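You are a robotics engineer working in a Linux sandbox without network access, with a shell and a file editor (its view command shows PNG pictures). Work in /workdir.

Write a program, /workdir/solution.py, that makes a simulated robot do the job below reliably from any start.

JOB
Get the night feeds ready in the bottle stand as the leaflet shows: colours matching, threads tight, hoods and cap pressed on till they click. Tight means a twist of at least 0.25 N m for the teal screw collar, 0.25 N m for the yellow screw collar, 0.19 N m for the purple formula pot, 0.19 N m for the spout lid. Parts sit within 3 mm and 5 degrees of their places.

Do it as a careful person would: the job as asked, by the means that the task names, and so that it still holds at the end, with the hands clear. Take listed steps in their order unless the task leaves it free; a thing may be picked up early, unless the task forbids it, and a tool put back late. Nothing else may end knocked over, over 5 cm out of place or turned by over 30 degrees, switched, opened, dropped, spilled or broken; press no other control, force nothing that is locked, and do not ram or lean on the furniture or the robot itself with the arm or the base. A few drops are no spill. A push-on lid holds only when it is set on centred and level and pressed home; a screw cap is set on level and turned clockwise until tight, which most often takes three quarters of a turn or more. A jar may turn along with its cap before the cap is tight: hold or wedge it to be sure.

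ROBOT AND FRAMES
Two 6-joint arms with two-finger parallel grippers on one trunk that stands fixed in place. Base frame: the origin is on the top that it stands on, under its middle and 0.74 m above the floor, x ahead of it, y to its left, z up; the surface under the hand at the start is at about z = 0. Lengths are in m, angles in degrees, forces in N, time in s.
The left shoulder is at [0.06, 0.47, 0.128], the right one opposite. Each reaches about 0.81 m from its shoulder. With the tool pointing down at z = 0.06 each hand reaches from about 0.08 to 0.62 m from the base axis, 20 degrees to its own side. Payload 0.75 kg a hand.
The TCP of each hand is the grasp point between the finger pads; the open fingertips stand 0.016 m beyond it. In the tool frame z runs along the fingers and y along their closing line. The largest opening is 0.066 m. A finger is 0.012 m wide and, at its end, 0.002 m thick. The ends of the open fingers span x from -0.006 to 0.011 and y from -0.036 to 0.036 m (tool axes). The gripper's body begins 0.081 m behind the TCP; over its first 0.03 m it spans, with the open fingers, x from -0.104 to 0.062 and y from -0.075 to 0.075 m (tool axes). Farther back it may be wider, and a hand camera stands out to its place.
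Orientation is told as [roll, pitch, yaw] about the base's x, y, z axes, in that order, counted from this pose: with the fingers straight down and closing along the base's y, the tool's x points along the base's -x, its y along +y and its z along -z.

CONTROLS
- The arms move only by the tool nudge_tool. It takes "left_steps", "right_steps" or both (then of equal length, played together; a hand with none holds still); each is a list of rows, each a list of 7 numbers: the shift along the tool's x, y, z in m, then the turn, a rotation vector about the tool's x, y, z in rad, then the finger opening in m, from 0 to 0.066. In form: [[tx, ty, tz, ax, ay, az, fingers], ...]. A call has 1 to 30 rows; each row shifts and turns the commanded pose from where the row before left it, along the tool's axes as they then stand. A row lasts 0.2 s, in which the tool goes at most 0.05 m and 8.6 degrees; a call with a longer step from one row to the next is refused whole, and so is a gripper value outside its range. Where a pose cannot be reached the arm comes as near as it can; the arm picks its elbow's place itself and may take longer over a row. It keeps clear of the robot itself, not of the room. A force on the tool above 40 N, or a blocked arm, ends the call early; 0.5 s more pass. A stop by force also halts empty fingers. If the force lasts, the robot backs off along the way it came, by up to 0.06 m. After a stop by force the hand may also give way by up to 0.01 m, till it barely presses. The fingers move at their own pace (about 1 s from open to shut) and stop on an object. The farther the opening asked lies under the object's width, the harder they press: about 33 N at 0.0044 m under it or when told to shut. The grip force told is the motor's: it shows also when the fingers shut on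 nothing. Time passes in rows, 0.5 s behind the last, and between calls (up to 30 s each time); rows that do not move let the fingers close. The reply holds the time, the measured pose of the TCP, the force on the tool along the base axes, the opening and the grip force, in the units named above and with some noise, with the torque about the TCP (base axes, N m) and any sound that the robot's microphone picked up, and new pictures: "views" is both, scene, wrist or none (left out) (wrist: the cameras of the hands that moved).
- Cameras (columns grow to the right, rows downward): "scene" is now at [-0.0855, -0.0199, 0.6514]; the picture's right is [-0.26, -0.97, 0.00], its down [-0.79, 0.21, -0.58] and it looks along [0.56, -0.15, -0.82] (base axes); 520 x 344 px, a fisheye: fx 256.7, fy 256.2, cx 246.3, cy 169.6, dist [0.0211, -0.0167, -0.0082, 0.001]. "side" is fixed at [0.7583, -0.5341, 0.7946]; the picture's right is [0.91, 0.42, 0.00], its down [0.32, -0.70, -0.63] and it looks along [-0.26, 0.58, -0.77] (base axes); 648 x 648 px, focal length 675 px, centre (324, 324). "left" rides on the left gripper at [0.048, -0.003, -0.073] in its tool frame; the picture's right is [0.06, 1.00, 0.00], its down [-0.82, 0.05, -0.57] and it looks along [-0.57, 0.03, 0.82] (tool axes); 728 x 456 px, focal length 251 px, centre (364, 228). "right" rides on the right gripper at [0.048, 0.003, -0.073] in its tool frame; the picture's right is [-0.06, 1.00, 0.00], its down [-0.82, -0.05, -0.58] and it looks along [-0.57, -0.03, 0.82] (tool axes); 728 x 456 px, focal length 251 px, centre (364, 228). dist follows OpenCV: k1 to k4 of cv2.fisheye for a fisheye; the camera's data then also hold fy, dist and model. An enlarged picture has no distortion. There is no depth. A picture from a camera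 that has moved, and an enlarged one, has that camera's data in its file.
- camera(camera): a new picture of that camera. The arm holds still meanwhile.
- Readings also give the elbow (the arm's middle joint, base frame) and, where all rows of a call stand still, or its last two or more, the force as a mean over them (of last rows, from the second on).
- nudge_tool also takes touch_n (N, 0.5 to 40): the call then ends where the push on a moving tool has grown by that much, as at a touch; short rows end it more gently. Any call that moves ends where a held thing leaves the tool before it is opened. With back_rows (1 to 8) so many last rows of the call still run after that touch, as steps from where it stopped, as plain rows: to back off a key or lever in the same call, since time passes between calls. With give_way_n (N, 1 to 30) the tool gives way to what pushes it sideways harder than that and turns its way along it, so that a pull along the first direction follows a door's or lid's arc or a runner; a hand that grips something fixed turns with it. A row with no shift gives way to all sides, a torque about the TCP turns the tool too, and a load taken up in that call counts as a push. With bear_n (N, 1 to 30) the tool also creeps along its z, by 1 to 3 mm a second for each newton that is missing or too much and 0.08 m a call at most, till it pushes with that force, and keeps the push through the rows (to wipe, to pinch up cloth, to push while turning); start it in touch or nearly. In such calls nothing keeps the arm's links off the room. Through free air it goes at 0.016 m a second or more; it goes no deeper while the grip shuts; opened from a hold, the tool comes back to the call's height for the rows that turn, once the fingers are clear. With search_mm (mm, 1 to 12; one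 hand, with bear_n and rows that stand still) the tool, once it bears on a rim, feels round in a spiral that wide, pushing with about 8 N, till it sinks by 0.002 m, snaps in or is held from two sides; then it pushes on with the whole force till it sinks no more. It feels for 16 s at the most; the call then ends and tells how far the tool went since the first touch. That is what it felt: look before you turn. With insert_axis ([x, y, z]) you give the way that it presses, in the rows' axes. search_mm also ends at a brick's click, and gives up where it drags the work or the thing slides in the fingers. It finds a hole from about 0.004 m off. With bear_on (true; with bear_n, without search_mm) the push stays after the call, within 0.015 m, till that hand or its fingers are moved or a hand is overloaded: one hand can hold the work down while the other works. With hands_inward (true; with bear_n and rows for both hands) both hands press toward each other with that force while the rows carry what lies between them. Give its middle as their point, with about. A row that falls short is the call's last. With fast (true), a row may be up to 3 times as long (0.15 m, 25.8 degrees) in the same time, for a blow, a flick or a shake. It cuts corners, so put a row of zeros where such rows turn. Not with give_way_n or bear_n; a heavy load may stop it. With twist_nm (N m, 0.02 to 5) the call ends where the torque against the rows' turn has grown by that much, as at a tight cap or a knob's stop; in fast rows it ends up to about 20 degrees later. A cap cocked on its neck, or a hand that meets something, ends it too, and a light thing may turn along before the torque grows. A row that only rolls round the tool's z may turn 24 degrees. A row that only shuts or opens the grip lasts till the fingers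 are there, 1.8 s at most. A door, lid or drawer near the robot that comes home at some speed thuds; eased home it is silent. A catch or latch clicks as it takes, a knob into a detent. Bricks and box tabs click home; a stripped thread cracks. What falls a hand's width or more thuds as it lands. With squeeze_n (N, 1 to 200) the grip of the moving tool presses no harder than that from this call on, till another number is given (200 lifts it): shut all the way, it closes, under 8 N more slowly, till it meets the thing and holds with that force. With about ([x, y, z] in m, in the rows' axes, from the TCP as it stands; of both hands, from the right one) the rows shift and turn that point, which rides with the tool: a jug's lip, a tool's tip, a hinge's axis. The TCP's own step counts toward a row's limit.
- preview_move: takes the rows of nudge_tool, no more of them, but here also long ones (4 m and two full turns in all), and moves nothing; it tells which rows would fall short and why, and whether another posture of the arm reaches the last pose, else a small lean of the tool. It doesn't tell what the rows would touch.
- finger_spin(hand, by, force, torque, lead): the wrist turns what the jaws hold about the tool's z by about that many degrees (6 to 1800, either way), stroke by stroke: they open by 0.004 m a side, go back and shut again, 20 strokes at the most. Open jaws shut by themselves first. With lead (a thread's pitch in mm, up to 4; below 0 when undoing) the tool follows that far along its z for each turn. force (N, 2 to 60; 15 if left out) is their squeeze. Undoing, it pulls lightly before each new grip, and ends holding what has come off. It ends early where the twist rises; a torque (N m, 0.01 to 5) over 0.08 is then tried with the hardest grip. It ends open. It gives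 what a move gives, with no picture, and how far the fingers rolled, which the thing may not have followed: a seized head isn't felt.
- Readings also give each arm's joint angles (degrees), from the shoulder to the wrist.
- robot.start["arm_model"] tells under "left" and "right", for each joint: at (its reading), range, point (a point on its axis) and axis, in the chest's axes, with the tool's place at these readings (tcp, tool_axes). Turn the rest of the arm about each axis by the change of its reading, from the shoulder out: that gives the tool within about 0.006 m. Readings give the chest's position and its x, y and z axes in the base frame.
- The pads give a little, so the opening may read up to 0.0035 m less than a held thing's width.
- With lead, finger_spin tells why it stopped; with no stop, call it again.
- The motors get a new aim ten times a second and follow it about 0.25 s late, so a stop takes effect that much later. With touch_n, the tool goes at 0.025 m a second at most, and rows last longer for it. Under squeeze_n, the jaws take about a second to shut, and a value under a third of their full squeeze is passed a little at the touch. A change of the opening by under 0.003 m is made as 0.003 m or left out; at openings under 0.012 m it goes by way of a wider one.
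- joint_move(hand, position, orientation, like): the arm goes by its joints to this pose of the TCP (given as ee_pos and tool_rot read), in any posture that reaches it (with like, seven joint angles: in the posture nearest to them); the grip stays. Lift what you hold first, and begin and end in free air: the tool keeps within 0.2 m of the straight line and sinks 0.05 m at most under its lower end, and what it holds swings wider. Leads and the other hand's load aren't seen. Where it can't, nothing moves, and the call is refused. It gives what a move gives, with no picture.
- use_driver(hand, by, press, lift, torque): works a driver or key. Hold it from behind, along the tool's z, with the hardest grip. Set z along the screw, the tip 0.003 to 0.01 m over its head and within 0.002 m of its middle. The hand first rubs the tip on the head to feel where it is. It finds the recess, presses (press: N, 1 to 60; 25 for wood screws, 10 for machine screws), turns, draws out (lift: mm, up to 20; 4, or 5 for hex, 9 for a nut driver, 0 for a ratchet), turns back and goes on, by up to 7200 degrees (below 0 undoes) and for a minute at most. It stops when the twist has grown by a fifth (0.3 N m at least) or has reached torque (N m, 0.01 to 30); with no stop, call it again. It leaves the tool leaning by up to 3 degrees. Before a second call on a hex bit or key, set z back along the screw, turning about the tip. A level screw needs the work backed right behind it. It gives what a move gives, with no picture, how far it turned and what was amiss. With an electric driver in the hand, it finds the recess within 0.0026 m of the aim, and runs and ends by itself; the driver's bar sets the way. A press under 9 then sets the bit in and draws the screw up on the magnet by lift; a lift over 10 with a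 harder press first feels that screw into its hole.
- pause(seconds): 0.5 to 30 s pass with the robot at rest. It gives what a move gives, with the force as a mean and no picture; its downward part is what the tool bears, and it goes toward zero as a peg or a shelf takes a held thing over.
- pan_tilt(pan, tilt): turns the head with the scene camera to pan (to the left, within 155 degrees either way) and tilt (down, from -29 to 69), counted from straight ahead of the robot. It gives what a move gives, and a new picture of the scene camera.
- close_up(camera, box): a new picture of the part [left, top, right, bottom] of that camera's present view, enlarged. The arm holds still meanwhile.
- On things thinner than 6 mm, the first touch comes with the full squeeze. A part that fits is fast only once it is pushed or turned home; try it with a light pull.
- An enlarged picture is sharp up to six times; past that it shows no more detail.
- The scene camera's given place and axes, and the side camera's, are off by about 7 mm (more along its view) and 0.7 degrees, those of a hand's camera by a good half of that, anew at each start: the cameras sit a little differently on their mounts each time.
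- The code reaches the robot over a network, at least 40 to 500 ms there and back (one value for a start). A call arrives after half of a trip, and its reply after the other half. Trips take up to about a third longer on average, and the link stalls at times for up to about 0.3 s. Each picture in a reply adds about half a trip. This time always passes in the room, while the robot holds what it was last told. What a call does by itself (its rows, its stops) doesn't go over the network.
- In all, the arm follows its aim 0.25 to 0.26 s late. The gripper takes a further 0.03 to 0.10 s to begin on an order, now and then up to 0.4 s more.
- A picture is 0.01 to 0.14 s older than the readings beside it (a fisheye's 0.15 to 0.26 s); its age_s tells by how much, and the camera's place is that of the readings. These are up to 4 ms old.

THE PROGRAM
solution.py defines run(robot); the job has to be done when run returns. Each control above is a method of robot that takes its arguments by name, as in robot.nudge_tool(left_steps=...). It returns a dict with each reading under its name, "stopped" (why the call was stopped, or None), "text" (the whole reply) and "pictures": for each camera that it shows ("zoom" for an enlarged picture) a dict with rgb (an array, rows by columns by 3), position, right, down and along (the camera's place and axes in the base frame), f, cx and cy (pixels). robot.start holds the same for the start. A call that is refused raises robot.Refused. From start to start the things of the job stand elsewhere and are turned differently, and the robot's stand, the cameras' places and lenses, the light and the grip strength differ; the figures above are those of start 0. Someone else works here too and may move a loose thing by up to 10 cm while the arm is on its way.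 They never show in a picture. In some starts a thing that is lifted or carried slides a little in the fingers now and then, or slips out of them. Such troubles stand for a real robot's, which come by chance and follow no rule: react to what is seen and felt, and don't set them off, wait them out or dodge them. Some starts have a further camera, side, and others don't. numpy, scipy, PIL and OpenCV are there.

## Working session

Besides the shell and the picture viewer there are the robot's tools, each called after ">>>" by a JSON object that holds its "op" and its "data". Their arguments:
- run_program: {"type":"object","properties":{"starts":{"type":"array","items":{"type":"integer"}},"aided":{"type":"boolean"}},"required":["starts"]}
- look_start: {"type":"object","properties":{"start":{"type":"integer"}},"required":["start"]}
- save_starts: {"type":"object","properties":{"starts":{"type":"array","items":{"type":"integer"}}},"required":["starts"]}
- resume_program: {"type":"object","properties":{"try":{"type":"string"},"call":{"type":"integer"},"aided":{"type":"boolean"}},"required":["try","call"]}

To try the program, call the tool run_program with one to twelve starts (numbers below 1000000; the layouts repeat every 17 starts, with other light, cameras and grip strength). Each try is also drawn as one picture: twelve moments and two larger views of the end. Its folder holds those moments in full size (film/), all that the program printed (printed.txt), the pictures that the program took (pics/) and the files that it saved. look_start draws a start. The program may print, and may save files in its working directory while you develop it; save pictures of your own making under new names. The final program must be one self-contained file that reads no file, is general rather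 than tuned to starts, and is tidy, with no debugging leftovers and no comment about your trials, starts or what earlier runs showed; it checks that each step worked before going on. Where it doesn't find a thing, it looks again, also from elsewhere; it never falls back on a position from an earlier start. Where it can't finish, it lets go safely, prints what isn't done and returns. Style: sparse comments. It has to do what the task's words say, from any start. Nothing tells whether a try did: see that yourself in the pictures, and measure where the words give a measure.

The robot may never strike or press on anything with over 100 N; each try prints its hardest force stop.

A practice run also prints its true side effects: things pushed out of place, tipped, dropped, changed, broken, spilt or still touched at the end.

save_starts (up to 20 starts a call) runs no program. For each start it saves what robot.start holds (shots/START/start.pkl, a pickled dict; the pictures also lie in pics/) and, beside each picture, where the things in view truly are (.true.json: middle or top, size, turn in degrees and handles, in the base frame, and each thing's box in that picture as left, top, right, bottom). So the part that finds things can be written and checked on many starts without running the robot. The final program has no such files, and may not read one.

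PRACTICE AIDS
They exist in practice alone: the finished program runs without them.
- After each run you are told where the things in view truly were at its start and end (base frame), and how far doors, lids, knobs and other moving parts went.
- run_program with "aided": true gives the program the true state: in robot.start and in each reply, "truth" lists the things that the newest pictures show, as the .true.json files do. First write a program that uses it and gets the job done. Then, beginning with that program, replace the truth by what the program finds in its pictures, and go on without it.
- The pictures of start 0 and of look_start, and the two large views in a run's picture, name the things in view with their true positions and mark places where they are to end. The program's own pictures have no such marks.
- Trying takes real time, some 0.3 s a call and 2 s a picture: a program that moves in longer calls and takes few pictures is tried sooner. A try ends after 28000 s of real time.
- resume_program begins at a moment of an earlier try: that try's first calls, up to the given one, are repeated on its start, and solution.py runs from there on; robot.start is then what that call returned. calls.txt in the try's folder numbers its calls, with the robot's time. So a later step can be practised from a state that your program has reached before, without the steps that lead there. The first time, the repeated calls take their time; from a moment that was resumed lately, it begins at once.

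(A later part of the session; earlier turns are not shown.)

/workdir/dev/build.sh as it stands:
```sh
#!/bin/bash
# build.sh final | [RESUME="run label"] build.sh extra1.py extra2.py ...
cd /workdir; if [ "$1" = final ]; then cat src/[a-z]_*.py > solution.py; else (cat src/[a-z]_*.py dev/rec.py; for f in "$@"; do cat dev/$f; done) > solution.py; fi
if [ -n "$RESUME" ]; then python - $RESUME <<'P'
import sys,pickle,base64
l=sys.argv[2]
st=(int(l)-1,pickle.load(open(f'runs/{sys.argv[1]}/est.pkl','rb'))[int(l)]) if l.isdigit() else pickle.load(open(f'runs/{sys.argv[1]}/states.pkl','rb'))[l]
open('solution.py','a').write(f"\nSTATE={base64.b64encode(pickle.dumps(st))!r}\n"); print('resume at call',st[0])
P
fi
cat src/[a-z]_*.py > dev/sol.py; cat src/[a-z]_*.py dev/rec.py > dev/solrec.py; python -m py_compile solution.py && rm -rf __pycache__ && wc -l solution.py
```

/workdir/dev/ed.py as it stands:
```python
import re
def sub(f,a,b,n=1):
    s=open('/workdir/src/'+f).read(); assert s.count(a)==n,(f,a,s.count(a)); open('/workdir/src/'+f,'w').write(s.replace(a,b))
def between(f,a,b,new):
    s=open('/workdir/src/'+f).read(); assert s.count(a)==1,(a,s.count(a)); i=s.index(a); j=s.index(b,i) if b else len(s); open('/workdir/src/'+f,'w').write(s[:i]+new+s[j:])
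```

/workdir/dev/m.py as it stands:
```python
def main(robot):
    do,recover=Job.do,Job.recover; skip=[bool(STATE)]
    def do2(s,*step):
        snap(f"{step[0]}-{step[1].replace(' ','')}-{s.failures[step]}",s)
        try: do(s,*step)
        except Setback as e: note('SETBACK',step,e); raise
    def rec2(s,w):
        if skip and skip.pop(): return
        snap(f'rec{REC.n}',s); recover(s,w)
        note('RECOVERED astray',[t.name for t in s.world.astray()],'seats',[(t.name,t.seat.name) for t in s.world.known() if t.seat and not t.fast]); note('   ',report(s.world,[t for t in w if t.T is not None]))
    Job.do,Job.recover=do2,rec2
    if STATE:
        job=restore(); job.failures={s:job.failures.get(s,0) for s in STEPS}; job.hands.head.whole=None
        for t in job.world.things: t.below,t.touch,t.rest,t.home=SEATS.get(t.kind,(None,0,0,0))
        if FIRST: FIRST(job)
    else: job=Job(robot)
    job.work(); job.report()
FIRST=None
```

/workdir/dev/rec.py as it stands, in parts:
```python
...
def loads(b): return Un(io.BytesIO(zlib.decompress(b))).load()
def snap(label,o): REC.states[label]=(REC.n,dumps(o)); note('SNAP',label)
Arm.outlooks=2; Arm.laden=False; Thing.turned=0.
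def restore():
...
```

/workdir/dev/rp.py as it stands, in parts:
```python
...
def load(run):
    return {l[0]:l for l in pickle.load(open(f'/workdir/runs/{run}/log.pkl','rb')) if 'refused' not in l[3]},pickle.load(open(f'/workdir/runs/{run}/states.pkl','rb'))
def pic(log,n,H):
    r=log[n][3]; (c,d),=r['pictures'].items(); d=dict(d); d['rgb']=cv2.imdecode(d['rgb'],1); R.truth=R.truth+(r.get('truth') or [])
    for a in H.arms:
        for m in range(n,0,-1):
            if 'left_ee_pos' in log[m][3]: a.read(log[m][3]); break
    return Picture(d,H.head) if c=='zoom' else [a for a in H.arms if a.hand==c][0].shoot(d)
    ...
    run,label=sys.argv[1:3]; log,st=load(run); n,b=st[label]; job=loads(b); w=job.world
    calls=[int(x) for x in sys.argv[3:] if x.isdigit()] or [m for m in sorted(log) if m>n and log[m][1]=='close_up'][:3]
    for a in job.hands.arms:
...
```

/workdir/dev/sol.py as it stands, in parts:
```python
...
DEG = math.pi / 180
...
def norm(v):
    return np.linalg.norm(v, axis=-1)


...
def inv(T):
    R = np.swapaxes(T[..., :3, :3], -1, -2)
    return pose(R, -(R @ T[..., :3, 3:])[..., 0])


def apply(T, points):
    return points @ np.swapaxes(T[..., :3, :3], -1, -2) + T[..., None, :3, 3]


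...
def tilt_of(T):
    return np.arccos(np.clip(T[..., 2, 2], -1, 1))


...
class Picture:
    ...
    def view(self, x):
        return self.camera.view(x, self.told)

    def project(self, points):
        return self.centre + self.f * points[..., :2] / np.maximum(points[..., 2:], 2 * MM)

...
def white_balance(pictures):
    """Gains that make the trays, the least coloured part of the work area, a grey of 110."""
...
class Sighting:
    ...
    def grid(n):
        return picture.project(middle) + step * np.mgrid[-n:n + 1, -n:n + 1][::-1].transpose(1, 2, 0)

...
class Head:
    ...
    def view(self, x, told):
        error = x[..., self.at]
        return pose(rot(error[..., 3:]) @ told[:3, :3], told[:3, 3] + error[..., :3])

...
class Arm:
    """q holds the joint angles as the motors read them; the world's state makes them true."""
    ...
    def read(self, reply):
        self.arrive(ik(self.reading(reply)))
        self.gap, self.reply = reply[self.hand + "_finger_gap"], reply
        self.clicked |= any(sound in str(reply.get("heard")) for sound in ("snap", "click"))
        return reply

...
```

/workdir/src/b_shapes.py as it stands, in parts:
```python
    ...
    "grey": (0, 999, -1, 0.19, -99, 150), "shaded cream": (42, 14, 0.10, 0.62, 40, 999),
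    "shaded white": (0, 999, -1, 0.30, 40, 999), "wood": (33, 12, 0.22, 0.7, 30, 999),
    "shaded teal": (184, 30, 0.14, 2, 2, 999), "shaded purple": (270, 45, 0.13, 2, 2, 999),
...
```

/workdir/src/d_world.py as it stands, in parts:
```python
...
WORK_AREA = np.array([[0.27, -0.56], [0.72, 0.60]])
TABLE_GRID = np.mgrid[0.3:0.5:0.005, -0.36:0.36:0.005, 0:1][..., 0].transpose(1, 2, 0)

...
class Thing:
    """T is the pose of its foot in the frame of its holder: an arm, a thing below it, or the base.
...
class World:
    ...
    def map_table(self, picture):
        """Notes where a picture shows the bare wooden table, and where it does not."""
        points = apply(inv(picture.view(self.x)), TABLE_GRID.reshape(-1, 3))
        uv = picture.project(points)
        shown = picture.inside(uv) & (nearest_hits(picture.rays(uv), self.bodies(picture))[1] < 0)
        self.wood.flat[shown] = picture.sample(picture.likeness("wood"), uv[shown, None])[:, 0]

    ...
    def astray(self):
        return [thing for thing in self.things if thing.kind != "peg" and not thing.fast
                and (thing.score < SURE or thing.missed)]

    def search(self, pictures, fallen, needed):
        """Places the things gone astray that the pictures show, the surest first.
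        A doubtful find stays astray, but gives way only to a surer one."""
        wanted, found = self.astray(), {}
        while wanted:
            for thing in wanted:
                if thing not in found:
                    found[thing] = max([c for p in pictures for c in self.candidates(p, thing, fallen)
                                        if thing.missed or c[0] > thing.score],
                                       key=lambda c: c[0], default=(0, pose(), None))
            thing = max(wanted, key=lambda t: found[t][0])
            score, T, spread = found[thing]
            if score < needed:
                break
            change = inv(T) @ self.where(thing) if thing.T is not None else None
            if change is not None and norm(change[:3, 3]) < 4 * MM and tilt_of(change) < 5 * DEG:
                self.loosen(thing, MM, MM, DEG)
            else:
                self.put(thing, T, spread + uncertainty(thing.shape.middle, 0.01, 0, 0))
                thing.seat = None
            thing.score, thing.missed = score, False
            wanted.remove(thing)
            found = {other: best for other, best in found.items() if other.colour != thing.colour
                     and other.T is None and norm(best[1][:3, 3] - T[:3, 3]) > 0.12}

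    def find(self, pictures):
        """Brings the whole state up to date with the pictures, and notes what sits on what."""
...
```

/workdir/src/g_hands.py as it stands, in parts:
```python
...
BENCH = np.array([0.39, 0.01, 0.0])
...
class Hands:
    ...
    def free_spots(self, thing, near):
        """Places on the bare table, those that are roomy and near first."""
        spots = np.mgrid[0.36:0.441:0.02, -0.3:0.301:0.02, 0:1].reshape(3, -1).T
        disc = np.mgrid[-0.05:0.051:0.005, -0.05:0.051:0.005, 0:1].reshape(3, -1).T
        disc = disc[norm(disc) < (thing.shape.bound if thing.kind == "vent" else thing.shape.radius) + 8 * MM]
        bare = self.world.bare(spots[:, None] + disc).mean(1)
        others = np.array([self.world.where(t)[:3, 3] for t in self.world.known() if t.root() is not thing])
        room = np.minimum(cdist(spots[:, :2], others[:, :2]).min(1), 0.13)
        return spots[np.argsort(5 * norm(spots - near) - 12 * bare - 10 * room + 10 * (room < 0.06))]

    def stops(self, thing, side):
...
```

```bash
cd /workdir/dev && python - <<'P'
from ed import *
sub('d_world.py',"np.mgrid[0.3:0.5:0.005, -0.36:0.36:0.005, 0:1]","np.mgrid[0.27:0.5:0.005, -0.36:0.36:0.005, 0:1]")
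sub('g_hands.py',"""        spots = np.mgrid[0.36:0.441:0.02, -0.3:0.301:0.02, 0:1].reshape(3, -1).T
""","""        spots = np.mgrid[0.32:0.441:0.02, -0.3:0.301:0.02, 0:1].reshape(3, -1).T
        spots = spots[(spots[:, 0] > 0.35) | (np.abs(spots[:, 1]) > 0.25)]
""")
sub('g_hands.py',"""        return spots[np.argsort(5 * norm(spots - near) - 12 * bare - 10 * room + 10 * (room < 0.06))]
""","""        unfit = 15 * np.maximum(0.92 - bare, 0) + 10 * (room < 0.06)
        return spots[np.argsort(5 * norm(spots - near) - 2 * bare - 10 * room + unfit)]
""")
s=open('rec.py').read()
s=s.replace("Arm.outlooks=2; Arm.laden=False; Thing.turned=0.","Arm.outlooks=2; Arm.laden=False; Thing.turned=0.; Thing.score=property(lambda s:s.__dict__.get('score',1.0*(s.T is not None)),lambda s,v:s.__dict__.__setitem__('score',v))\ndef _ws(s,d):\n    s.__dict__.update(d)\n    if s.wood is not None and len(s.wood)<len(TABLE_GRID): s.wood=np.pad(s.wood,((len(TABLE_GRID)-len(s.wood),0),(0,0)),constant_values=.8)\nWorld.__setstate__=_ws")
open('rec.py','w').write(s)
P
./build.sh m.py; cat > tmp3.py <<'P'
from rp import *
for run in sys.argv[1:]:
    log,st=load(run); job=loads(st['rec0'][1]); w=job.world; H=job.hands
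    zs=[n for n in sorted(log) if log[n][1]=='close_up'][:3]
    def dat(n): d=dict(log[n][3]['pictures']['zoom']); d['rgb']=cv2.imdecode(d['rgb'],1); return d
    H.head.balance=white_balance([Picture(dat(n),H.head) for n in zs]); ps=[pic(log,n,H) for n in zs]
    t0=time.time(); w.find(ps)
    for p in ps: w.map_table(p)
    pot=job.jars['pink']
    print(run,round(time.time()-t0),'astray',[(t.name,round(float(t.score),2),None if t.T is None else round(tilt_of(t.T)/DEG)) for t in w.astray()],[(H.free_spots(pot,BENCH+[0,s,0])[0,:2]*100).round() for s in (0,-.2,.2)])
P
python tmp3.py $(cd ../runs; ls -d 031_* 032_*)
```

```text
2191 solution.py
031_start53 9 astray [('teal bottle', 0.7, 0), ('cream teat', 0.62, 0)] [array([38.0, 2.0]), array([38.0, 2.0]), array([36.0, 16.0])]
031_start54 10 astray [('teal bottle', 0.68, 0), ('blue vent', 0.68, 2)] [array([38.0, 2.0]), array([36.0, -4.0]), array([36.0, 16.0])]
031_start55 12 astray [('blue vent', 0.66, 3), ('blue vent', 0.68, 73)] [array([40.0, 2.0]), array([40.0, -4.0]), array([36.0, 16.0])]
031_start57 9 astray [('blue vent', 0.68, 2)] [array([38.0, 0.0]), array([38.0, -2.0]), array([36.0, 14.0])]
032_start58 9 astray [('teal bottle', 0.71, 0), ('cream teat', 0.58, 0), ('pink base pot', 0.71, 0)] [array([36.0, 2.0]), array([36.0, -6.0]), array([36.0, 14.0])]
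032_start59 9 astray [('teal bottle', 0.71, 0)] [array([40.0, 2.0]), array([40.0, -2.0]), array([36.0, 18.0])]
032_start62 9 astray [('teal bottle', 0.66, 0), ('blue vent', 0.67, 74)] [array([38.0, 2.0]), array([38.0, -6.0]), array([36.0, 16.0])]
032_start63 12 astray [('teal bottle', 0.71, 0), ('cream teat', 0.69, 0)] [array([36.0, 6.0]), array([36.0, 6.0]), array([36.0, 16.0])]
032_start64 9 astray [('teal bottle', 0.67, 0)] [array([38.0, 2.0]), array([36.0, -2.0]), array([36.0, 16.0])]
032_start67 7 astray [('teal bottle', 0.71, 0)] [array([38.0, 2.0]), array([38.0, -2.0]), array([38.0, 18.0])]
```

```bash
cd /workdir/dev && cat >> tmp3.py <<'P'
    ims.append(cv2.resize((w.wood[::-1,::-1]*255).astype(np.uint8)[...,None].repeat(3,2),None,fx=4,fy=4,interpolation=0))
grid(ims,2,'m.png')
P
sed -i 's/^for run in sys.argv/ims=[]\nfor run in sys.argv/' tmp3.py; python tmp3.py 031_start53 031_start55 032_start58 032_start63 032_start64 032_start67 >/dev/null
```

```text
(no output)
```

View /workdir/dev/m.png

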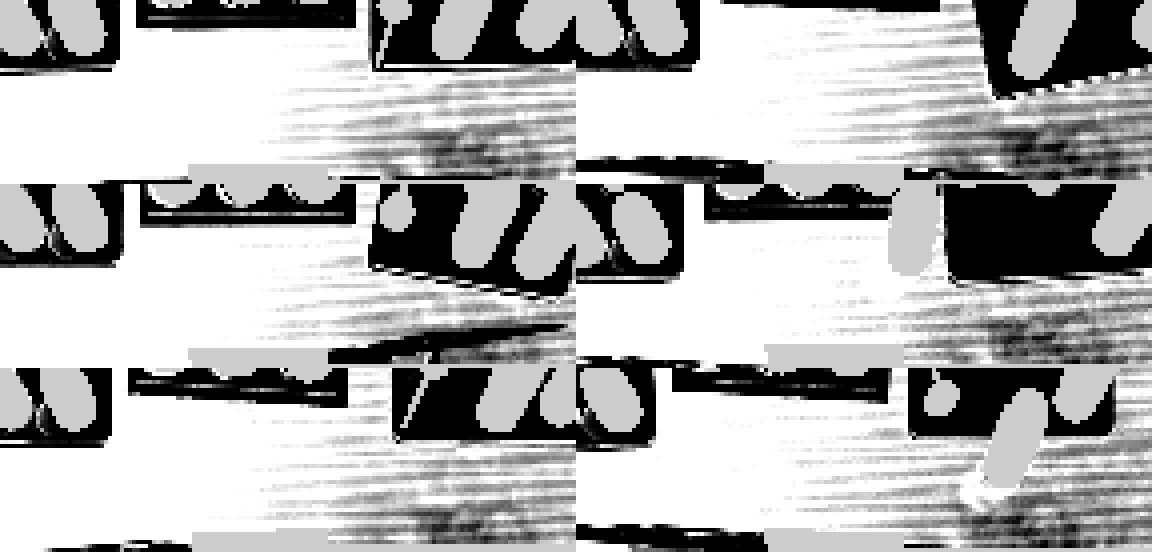

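```bash
cd /workdir/dev && cat ../src/c_vision.py | sed -n 1,269p
```

```text
# ---------------------------------------------------------------- pictures

# One finger in the tool frame, y counted from its half of the opening.
FINGER_OUTLINE = MM * np.array([[16.8, 23, -30], [7.5, 3.3, 16.1], [7.5, 0, 16.1], [-1.9, 0, 16.1],
                                [-25.3, 6.5, -48]])
FINGER_HULL = np.vstack([FINGER_OUTLINE, MM * np.array([
    [32, 7, -48], [32, 32, -48], [-27, 7, -52], [-27, 32, -52], [25, 8, -68], [25, 32, -68],
    [-20, 8, -72], [-20, 32, -72]])])


def fingers(points, gap):
    return [(points + [0, gap / 2, 0]) * [1, side, 1] for side in (-1, 1)]


def ramp(x):
    return np.clip(x + 0.5, 0, 1)


class Picture:
    def __init__(self, data, camera):
        self.camera = camera
        self.f = float(data["f"])
        self.centre = np.array([data["cx"], data["cy"]], float) - 0.5
        u, _, vt = np.linalg.svd(np.array([data["right"], data["down"], data["along"]], float).T)
        self.told = pose(u @ vt, data["position"])
        self.image = cv2.GaussianBlur((data["rgb"] * camera.balance).astype(np.float32), (0, 0), 0.7)
        self.hsv = cv2.cvtColor(cv2.GaussianBlur(self.image, (0, 0), 0.6), cv2.COLOR_RGB2HSV)
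        self.size = np.array(self.image.shape[1::-1])
        self.covered = np.zeros(self.image.shape[:2], np.float32)
        self.veil = self.covered + 9
        self.mount, self.gap, self.maps = np.eye(4), 0.0, {}

    def view(self, x):
        return self.camera.view(x, self.told)

    def project(self, points):
        return self.centre + self.f * points[..., :2] / np.maximum(points[..., 2:], 2 * MM)

    def rays(self, uv):
        return np.concatenate([(uv - self.centre) / self.f, np.ones(uv.shape[:-1] + (1,))], -1)

    def inside(self, uv, margin=0):
        return np.all((uv >= margin) & (uv <= self.size - 1 - margin), -1)

    def sample(self, layer, uv):
        if not len(uv):
            return np.zeros(uv.shape[:-1] + layer.shape[2:])
        flat = uv.astype(np.float32).reshape(len(uv), -1, 2)
        found = cv2.remap(layer, flat, None, cv2.INTER_LINEAR, borderMode=cv2.BORDER_REPLICATE)
        return found.reshape(uv.shape[:-1] + layer.shape[2:])

    def likeness(self, colour):
        """How well each pixel matches the colour, from 0 to 1."""
        if colour not in self.maps:
            hue, width, s0, s1, v0, v1 = COLOURS[colour]
            h, s, v = np.moveaxis(self.hsv, -1, 0)
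            self.maps[colour] = (ramp((width - np.abs((h - hue + 180) % 360 - 180)) / (0.35 * width))
                                 * ramp((s - s0) / 0.1) * ramp((s1 - s) / 0.1)
                                 * ramp((v - v0) / 20) * ramp((v1 - v) / 20)).astype(np.float32)
        return self.maps[colour]

    def cover_fingers(self, mount, gap):
        self.mount, self.gap = mount, gap
        for hull in fingers(FINGER_HULL, gap):
            uv = np.clip(self.project(apply(inv(mount), hull)), -9999, 9999).astype(np.int32)
            cv2.fillConvexPoly(self.covered, cv2.convexHull(uv), 1.0)
        self.covered = cv2.dilate(self.covered, np.ones((7, 7)))

    def cover_spheres(self, centres, radii):
        """Notes how far away these spheres (camera frame) block the view."""
        for i in np.argsort(-centres[:, 2]):
            if centres[i, 2] > radii[i] + 0.01:
                size = self.f * (radii[i] + 2 * MM) * norm(centres[i]) / centres[i, 2] ** 2
                cv2.circle(self.veil, self.project(centres[i]).astype(int).tolist(), int(size), centres[i, 2], -1)

    def hidden(self, points):
        uv, between = self.project(points), np.abs(apply(self.mount, points)[:, 1]) < self.gap / 2 - 2 * MM
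        return (self.sample(self.covered, uv) > 0.5) & ~between | (self.sample(self.veil, uv) < points[:, 2])

    def pixel_rates(self, points, normals):
        """Pixels gained along the normals for a shift of the points (camera frame)."""
        depth = points[:, 2:]
        return self.f / depth * np.c_[normals, -(normals * points[:, :2]).sum(1) / depth[:, 0]]

    def normals(self, points, tangents):
        t = unit(self.project(points + 1e-4 * tangents) - self.project(points))
        return np.c_[t[:, 1], -t[:, 0]]


def white_balance(pictures):
    """Gains that make the trays, the least coloured part of the work area, a grey of 110."""
    grid = np.mgrid[0.36:0.65:0.005, -0.42:0.46:0.005, 0:1].reshape(3, -1).T
    pixels = []
    for picture in pictures:
        points = apply(inv(picture.told), grid)
        uv = picture.project(points)
        uv = uv[picture.inside(uv) & (points[:, 2] > 0.05) & (norm(points) < 1.1)]
        pixels.append(picture.sample(picture.image, uv)[picture.sample(picture.covered, uv) < 0.5])
    pixels = np.vstack(pixels)
    pixels = pixels[pixels.max(1) > 0.45 * np.median(pixels.max(1))]
    saturation = 1 - pixels.min(1) / pixels.max(1)
    return 110 / np.median(pixels[saturation <= np.quantile(saturation, 0.2)], 0)


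def find_mount(picture, nominal, gap):
    """The hand camera's true pose in the tool frame, from the outline of the black fingers."""
    points, tangents = [], []
    for side, corners in zip((-1, 1), fingers(FINGER_OUTLINE, gap)):
        for a, count, end in ((0, 24, 0.95), (2, 6, 0.85), (3, 24, 0.7)):
            edge = corners[a + 1] - corners[a]
            points.append(corners[a] + np.linspace(0.1, end, count)[:, None] * edge)
            tangents.append(np.tile(-side * edge, (count, 1)))
    points, tangents = np.vstack(points), np.vstack(tangents)
    prior = np.diag(1 / np.r_[[3.5 * MM] * 3, [0.3 * DEG] * 3] ** 2)
    brightness, x = picture.image.max(-1), np.zeros(6)
    for reach in (30, 25, 20, 12, 8, 5, 3, 2, 2):
        view = inv(nominal @ motion(x))
        seen = apply(view, points)
        uv, normals = picture.project(seen), picture.normals(seen, tangents @ view[:3, :3].T)
        t = np.arange(-reach - 2, reach + 2.1, 0.5)
        line = picture.sample(brightness, uv[:, None] + t[:, None] * normals[:, None])
        rise = (line[:, 6:-2] - line[:, 2:-6]) * (line[:, :-8] < 75)
        best = rise.argmax(1)
        error, strength = t[4:-4][best], np.clip(rise.max(1) / 25, 0, 1)
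        rates = picture.pixel_rates(seen, normals)
        J, sigma, step = -np.c_[rates, np.cross(seen, rates)], max(reach / 4, 0.7), np.zeros(6)
        for _ in range(5):
            weight = strength / (sigma ** 2 + (error - J @ step) ** 2)
            step = np.linalg.solve(prior + J.T @ (J * weight[:, None]), J.T @ (weight * error) - prior @ x)
        x += step
    return nominal @ motion(x), np.mean(strength * (np.abs(error) < 1.1))


def nearest_hits(rays, bodies):
    """For each ray the depth, the body and whether its own colour shows; bodies are (thing, pose)."""
    depth, who = np.full(len(rays), np.inf), np.full(len(rays), -1)
    own, directions = np.zeros(len(rays), bool), unit(rays)
    for k, (thing, A) in enumerate(bodies):
        shape = thing.shape
        middle = A[:3, :3] @ shape.middle + A[:3, 3]
        near = np.nonzero(middle @ middle - (directions @ middle) ** 2 < 1.04 * shape.bound ** 2)[0]
        if len(near):
            t, strip = shape.cast(inv(A)[:3, 3], rays[near] @ A[:3, :3])
            front = t < depth[near]
            depth[near[front]], who[near[front]], own[near[front]] = t[front], k, shape.own[strip[front]]
    return depth, who, own


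def in_view(picture, shape, A):
    middle = A[:3, :3] @ shape.middle + A[:3, 3]
    return middle[2] > 0.03 and picture.inside(picture.project(middle), -shape.bound * picture.f / middle[2])


class Outline:
    """The edges of a thing that should show in a picture. Normals point away from its colour."""

    def __init__(self, picture, thing, A, others):
        self.picture, self.colour = picture, thing.colour
        distance = norm(A[:3, :3] @ thing.shape.middle + A[:3, 3])
        points, tangents = thing.shape.edges(inv(A)[:3, 3], max(3.5 * distance / picture.f, 1.3 * MM))
        seen = apply(A, points)
        uv, normals = picture.project(seen), picture.normals(seen, tangents @ A[:3, :3].T)
        aside = np.maximum(0.4 * MM * picture.f / np.maximum(seen[:, 2:], MM), 0.6) * normals
        bodies = [(thing, A)] + others
        hits = nearest_hits(picture.rays(np.vstack([uv - aside, uv + aside, uv])), bodies)
        depth, who, own = [layer.reshape(3, -1) for layer in hits]
        alike = own & np.array([other.colour == thing.colour for other, _ in bodies])[who]
        keep = (picture.inside(uv, 4) & (seen[:, 2] > 0.02) & (depth[2] > seen[:, 2] - 1.5 * MM)
                & ((who == 0) & own)[:2].any(0) & ~picture.hidden(seen))
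        normals[alike[1] & ~alike[0]] *= -1
        self.points, self.uv, self.normals = points[keep], uv[keep], normals[keep]
        self.outer = ~(alike[0] & alike[1])[keep]

    def candidates(self, reach):
        """Offsets and strengths of the edges that lie along each normal."""
        picture, n = self.picture, self.normals
        t = np.arange(-reach - 3, reach + 4.0)
        line = self.uv[:, None] + t[:, None] * n[:, None]
        band = line[:, :, None] + np.c_[-n[:, 1], n[:, 0]][:, None, None] * np.array([[-1.2], [0], [1.2]])
        rgb = picture.sample(picture.image, band).mean(2)
        shade = "shaded " + self.colour if "shaded " + self.colour in COLOURS else self.colour
        loose, like = [picture.sample(picture.likeness(c), band).mean(2) for c in (shade, self.colour)]
        within, beyond = np.maximum(loose[:, :-6], loose[:, 1:-5]), np.minimum(like[:, 6:], like[:, 5:-1])
        slope = norm(rgb[:, 2:] - rgb[:, :-2])[:, 2:-2] / 2
        contrast = (slope / (0.03 * rgb.max(-1)[:, 3:-3] + 2)) ** 2
        outer = within * (1 - (0.3 if self.colour == "grey" else 0.95) * beyond)
        strength = np.where(self.outer[:, None], outer, 0.4 * within * beyond) * contrast / (1 + contrast)
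        a, b, c = slope[:, :-2], slope[:, 1:-1], slope[:, 2:]
        between = np.clip(0.5 * (a - c) / np.minimum(a - 2 * b + c, -1e-6), -0.5, 0.5)
        return t[4:-4] + between, strength[:, 1:-1] * (b >= a) * (b > c) * picture.inside(line[:, 4:-4], 1)

    def best_shift(self, spread):
        """The shift of the whole outline, within this covariance, that best parts its colour off."""
        reach = np.minimum(3.5 * np.sqrt(np.diag(spread)), 90)
        step = max(1.5, reach.max() / 25)
        shifts = np.mgrid[-reach[0]:reach[0]:step, -reach[1]:reach[1]:step].reshape(2, -1).T
        like = cv2.GaussianBlur(self.picture.likeness(self.colour), (0, 0), step / 2)
        some = np.nonzero(self.outer)[0][::1 + self.outer.sum() // 80]
        uv, n = self.uv[some, None] + shifts, (1 + step) * self.normals[some, None]
        score = (self.picture.sample(like, uv - n) - self.picture.sample(like, uv + n)).mean(0)
        return shifts[np.argmax(score - 0.01 * (shifts @ np.linalg.inv(spread) * shifts).sum(1))]


class Sighting:
    """A thing's pose in the camera frame, fitted to its edges from a guess with a covariance.
    H and g give the cost of small moves from that pose, support the share of edges found."""

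    def __init__(self, picture, thing, guess, spread, others):
        self.A, self.support, self.edges = guess, 0.0, 0
        line = Outline(picture, thing, guess, others)
        self.edges = line.outer.sum()
        if self.edges < 10:
            return
        x, middle = np.zeros(6), np.tile(line.points.mean(0), (2, 1))
        J = self.rates(picture, middle, np.eye(2))
        pixels = J @ spread @ J.T + np.eye(2)
        if np.trace(pixels) > 4.0 ** 2 and thing.colour != "grey":
            x = spread @ J.T @ np.linalg.solve(pixels, line.best_shift(pixels))
        width = np.clip(math.sqrt(np.trace(pixels)), 2.0, 0.04 * np.ptp(line.uv, axis=0).max() + 1.5)
        for width in np.geomspace(width, 1.1, 2 + int(width > 2.5) + int(width > 4.5)):
            self.A = guess @ motion(x)
            line = Outline(picture, thing, self.A, others)
            if line.outer.sum() < 10:
                return
            offsets, strength = line.candidates(int(2.5 * width + 3))
            for _ in range(4):
                self.A = guess @ motion(x)
                now = ((picture.project(apply(self.A, line.points)) - line.uv) * line.normals).sum(1)
                error = offsets - now[:, None]
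                match = strength * np.exp(-0.5 * (error / width) ** 2)
                found = match.sum(1)
                error, found = (match * error).sum(1) / (found + 1e-9), found / (found + 0.15)
                J, weight = self.rates(picture, line.points, line.normals), found / width ** 2
                self.H, self.g = J.T @ (J * weight[:, None]), J.T @ (weight * error)
                x = np.linalg.solve(np.eye(6) + spread @ self.H, spread @ (self.g + self.H @ x))
        self.edges, self.support = line.outer.sum(), found[line.outer].mean()

    def rates(self, picture, points, normals):
        rates = picture.pixel_rates(apply(self.A, points), normals) @ self.A[:3, :3]
        return np.c_[rates, np.cross(points, rates)]


def match_colour(picture, thing, A, others, reach):
    """Slides the thing's coloured area over the picture: the best score and its shift in pixels."""
    shape = thing.shape
    middle = A[:3, :3] @ shape.middle + A[:3, 3]
    radius = shape.bound * picture.f * norm(middle) / middle[2] ** 2
    step = radius / 22
    half, slide = 26, int(reach * picture.f / middle[2] / step) + 1

    def grid(n):
        return picture.project(middle) + step * np.mgrid[-n:n + 1, -n:n + 1][::-1].transpose(1, 2, 0)

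    _, _, own = nearest_hits(picture.rays(grid(half).reshape(-1, 2)), [(thing, A)])
    own = own.reshape(2 * half + 1, -1).astype(np.float32)
    around = cv2.dilate(own, np.ones((9, 9))) - cv2.dilate(own, np.ones((2, 2)))
    uv = grid(half + slide)
    depth, who, theirs = [a.reshape(uv.shape[:2]) for a in nearest_hits(picture.rays(uv.reshape(-1, 2)), others)]
    alike = np.float32(theirs & np.array([other.colour == thing.colour for other, _ in others] + [False])[who])
    free = np.float32((np.minimum(depth, picture.sample(picture.veil, uv)) > middle[2]) & picture.inside(uv)
                      & (picture.sample(picture.covered, uv) + cv2.dilate(alike, np.ones((3, 3))) < 0.5))
    seen = picture.sample(picture.likeness(thing.colour), uv) * free
    hit, shown, spill = [cv2.matchTemplate(a, b, cv2.TM_CCORR) for a, b in
                         ((seen, own), (free, own), (seen, around))]
    score = hit / (0.75 * shown + 0.25 * own.sum() + 1.5 * spill + 1)
    row, column = np.unravel_index(score.argmax(), score.shape)
    return score[row, column], step * (np.array([column, row]) - slide)
```

```bash
cd /workdir/dev && cat > tmp4.py <<'P'
from rp import *
for run in sys.argv[1:]:
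    log,st=load(run); job=loads(st['rec0'][1]); w=job.world; H=job.hands
    zs=[n for n in sorted(log) if log[n][1]=='close_up'][:3]
    def dat(n): d=dict(log[n][3]['pictures']['zoom']); d['rgb']=cv2.imdecode(d['rgb'],1); return d
    H.head.balance=white_balance([Picture(dat(n),H.head) for n in zs]); p=pic(log,zs[2],H)
    g=np.mgrid[.29:.35:.002,-.3:-.15:.002,0:1].reshape(3,-1).T
    uv=p.project(apply(inv(p.view(w.x)),g)).astype(int); h=p.hsv[uv[:,1],uv[:,0]]
    print(run,[np.percentile(h[:,i]*(100 if i==1 else 1),[2,50,98]) for i in range(3)])
P
python tmp4.py 031_start53 031_start55 032_start63 032_start64 032_start67 032_start59
```

```text
031_start53 [array([34.8, 36.3, 37.3]), array([18.8, 22.5, 29.0]), array([164.3, 180.7, 191.4])]
031_start55 [array([35.5, 37.0, 38.3]), array([17.0, 21.0, 27.2]), array([162.3, 176.5, 185.8])]
032_start63 [array([34.7, 36.9, 39.3]), array([17.9, 22.3, 27.8]), array([152.8, 164.6, 174.1])]
032_start64 [array([35.0, 36.6, 38.1]), array([18.4, 23.2, 28.3]), array([170.5, 183.3, 195.4])]
032_start67 [array([33.6, 36.5, 38.5]), array([17.8, 22.0, 30.5]), array([90.3, 163.4, 173.1])]
032_start59 [array([34.1, 37.4, 38.9]), array([16.4, 21.1, 32.7]), array([92.9, 168.8, 178.8])]
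```

```bash
cd /workdir/dev && python - <<'P'
from ed import *
sub('b_shapes.py','"wood": (33, 12, 0.22, 0.7, 30, 999)','"wood": (33, 12, 0.14, 0.7, 30, 999)')
P
./build.sh m.py; python tmp3.py 031_start53 031_start55 032_start58 032_start63 032_start64 032_start67
```

```text
2191 solution.py
031_start53 9 astray [('teal bottle', 0.7, 0), ('cream teat', 0.62, 0)] [array([38.0, 2.0]), array([32.0, -26.0]), array([36.0, 16.0])]
031_start55 13 astray [('blue vent', 0.66, 2), ('blue vent', 0.68, 73)] [array([38.0, 0.0]), array([36.0, -10.0]), array([36.0, 16.0])]
032_start58 12 astray [('teal bottle', 0.71, 0), ('cream teat', 0.58, 0)] [array([36.0, 0.0]), array([36.0, -6.0]), array([36.0, 14.0])]
032_start63 12 astray [('teal bottle', 0.71, 0), ('cream teat', 0.68, 0)] [array([36.0, 6.0]), array([32.0, -26.0]), array([36.0, 16.0])]
032_start64 10 astray [('teal bottle', 0.67, 0)] [array([38.0, 2.0]), array([32.0, -26.0]), array([36.0, 16.0])]
032_start67 10 astray [('teal bottle', 0.71, 0)] [array([38.0, 0.0]), array([32.0, -30.0]), array([38.0, 18.0])]
```

View /workdir/dev/m.png

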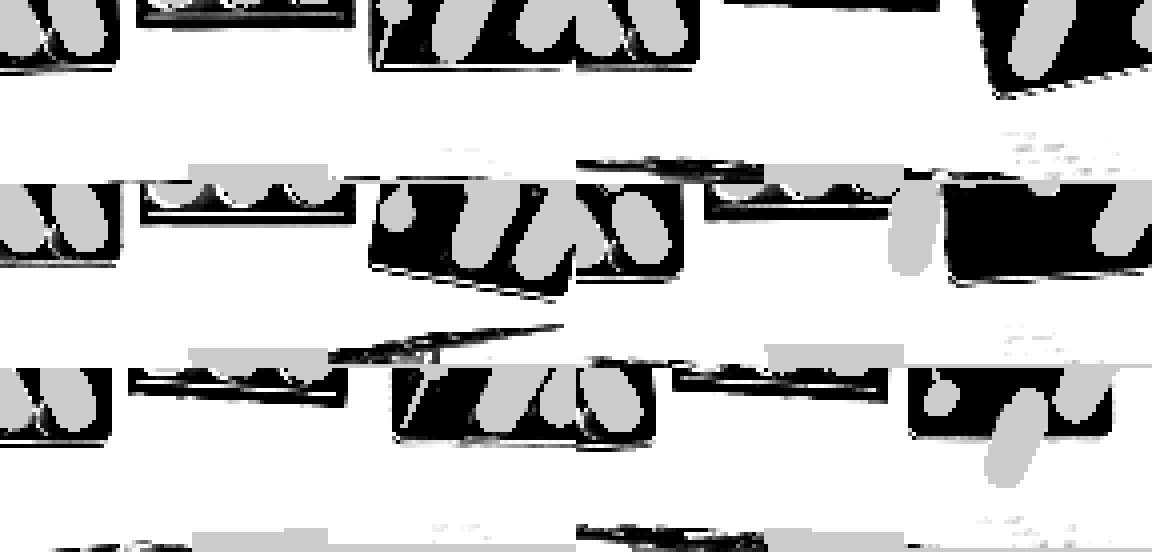

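```bash
cd /workdir/dev && python - <<'P'
from ed import *
sub('d_world.py',"np.mgrid[0.27:0.5:0.005, -0.36:0.36:0.005, 0:1]","np.mgrid[0.3:0.5:0.005, -0.36:0.36:0.005, 0:1]")
sub('g_hands.py',"""        spots = np.mgrid[0.32:0.441:0.02, -0.3:0.301:0.02, 0:1].reshape(3, -1).T
        spots = spots[(spots[:, 0] > 0.35) | (np.abs(spots[:, 1]) > 0.25)]
""","""        spots = np.mgrid[0.36:0.441:0.02, -0.3:0.301:0.02, 0:1].reshape(3, -1).T
""")
P
./build.sh m.py; python tmp3.py 031_start53 031_start55 032_start58 032_start63 032_start64 032_start67
```

```text
2190 solution.py
031_start53 11 astray [('teal bottle', 0.7, 0), ('cream teat', 0.62, 0)] [array([38.0, 2.0]), array([36.0, -18.0]), array([36.0, 16.0])]
031_start55 15 astray [('blue vent', 0.66, 2), ('blue vent', 0.68, 73)] [array([38.0, 0.0]), array([36.0, -10.0]), array([36.0, 16.0])]
032_start58 18 astray [('teal bottle', 0.71, 0), ('cream teat', 0.58, 0)] [array([36.0, 0.0]), array([36.0, -6.0]), array([36.0, 14.0])]
032_start63 12 astray [('teal bottle', 0.71, 0), ('cream teat', 0.68, 0)] [array([36.0, 6.0]), array([36.0, 6.0]), array([36.0, 16.0])]
032_start64 8 astray [('teal bottle', 0.67, 0)] [array([38.0, 2.0]), array([36.0, -22.0]), array([36.0, 16.0])]
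032_start67 10 astray [('teal bottle', 0.71, 0)] [array([38.0, 0.0]), array([38.0, -4.0]), array([38.0, 18.0])]
```

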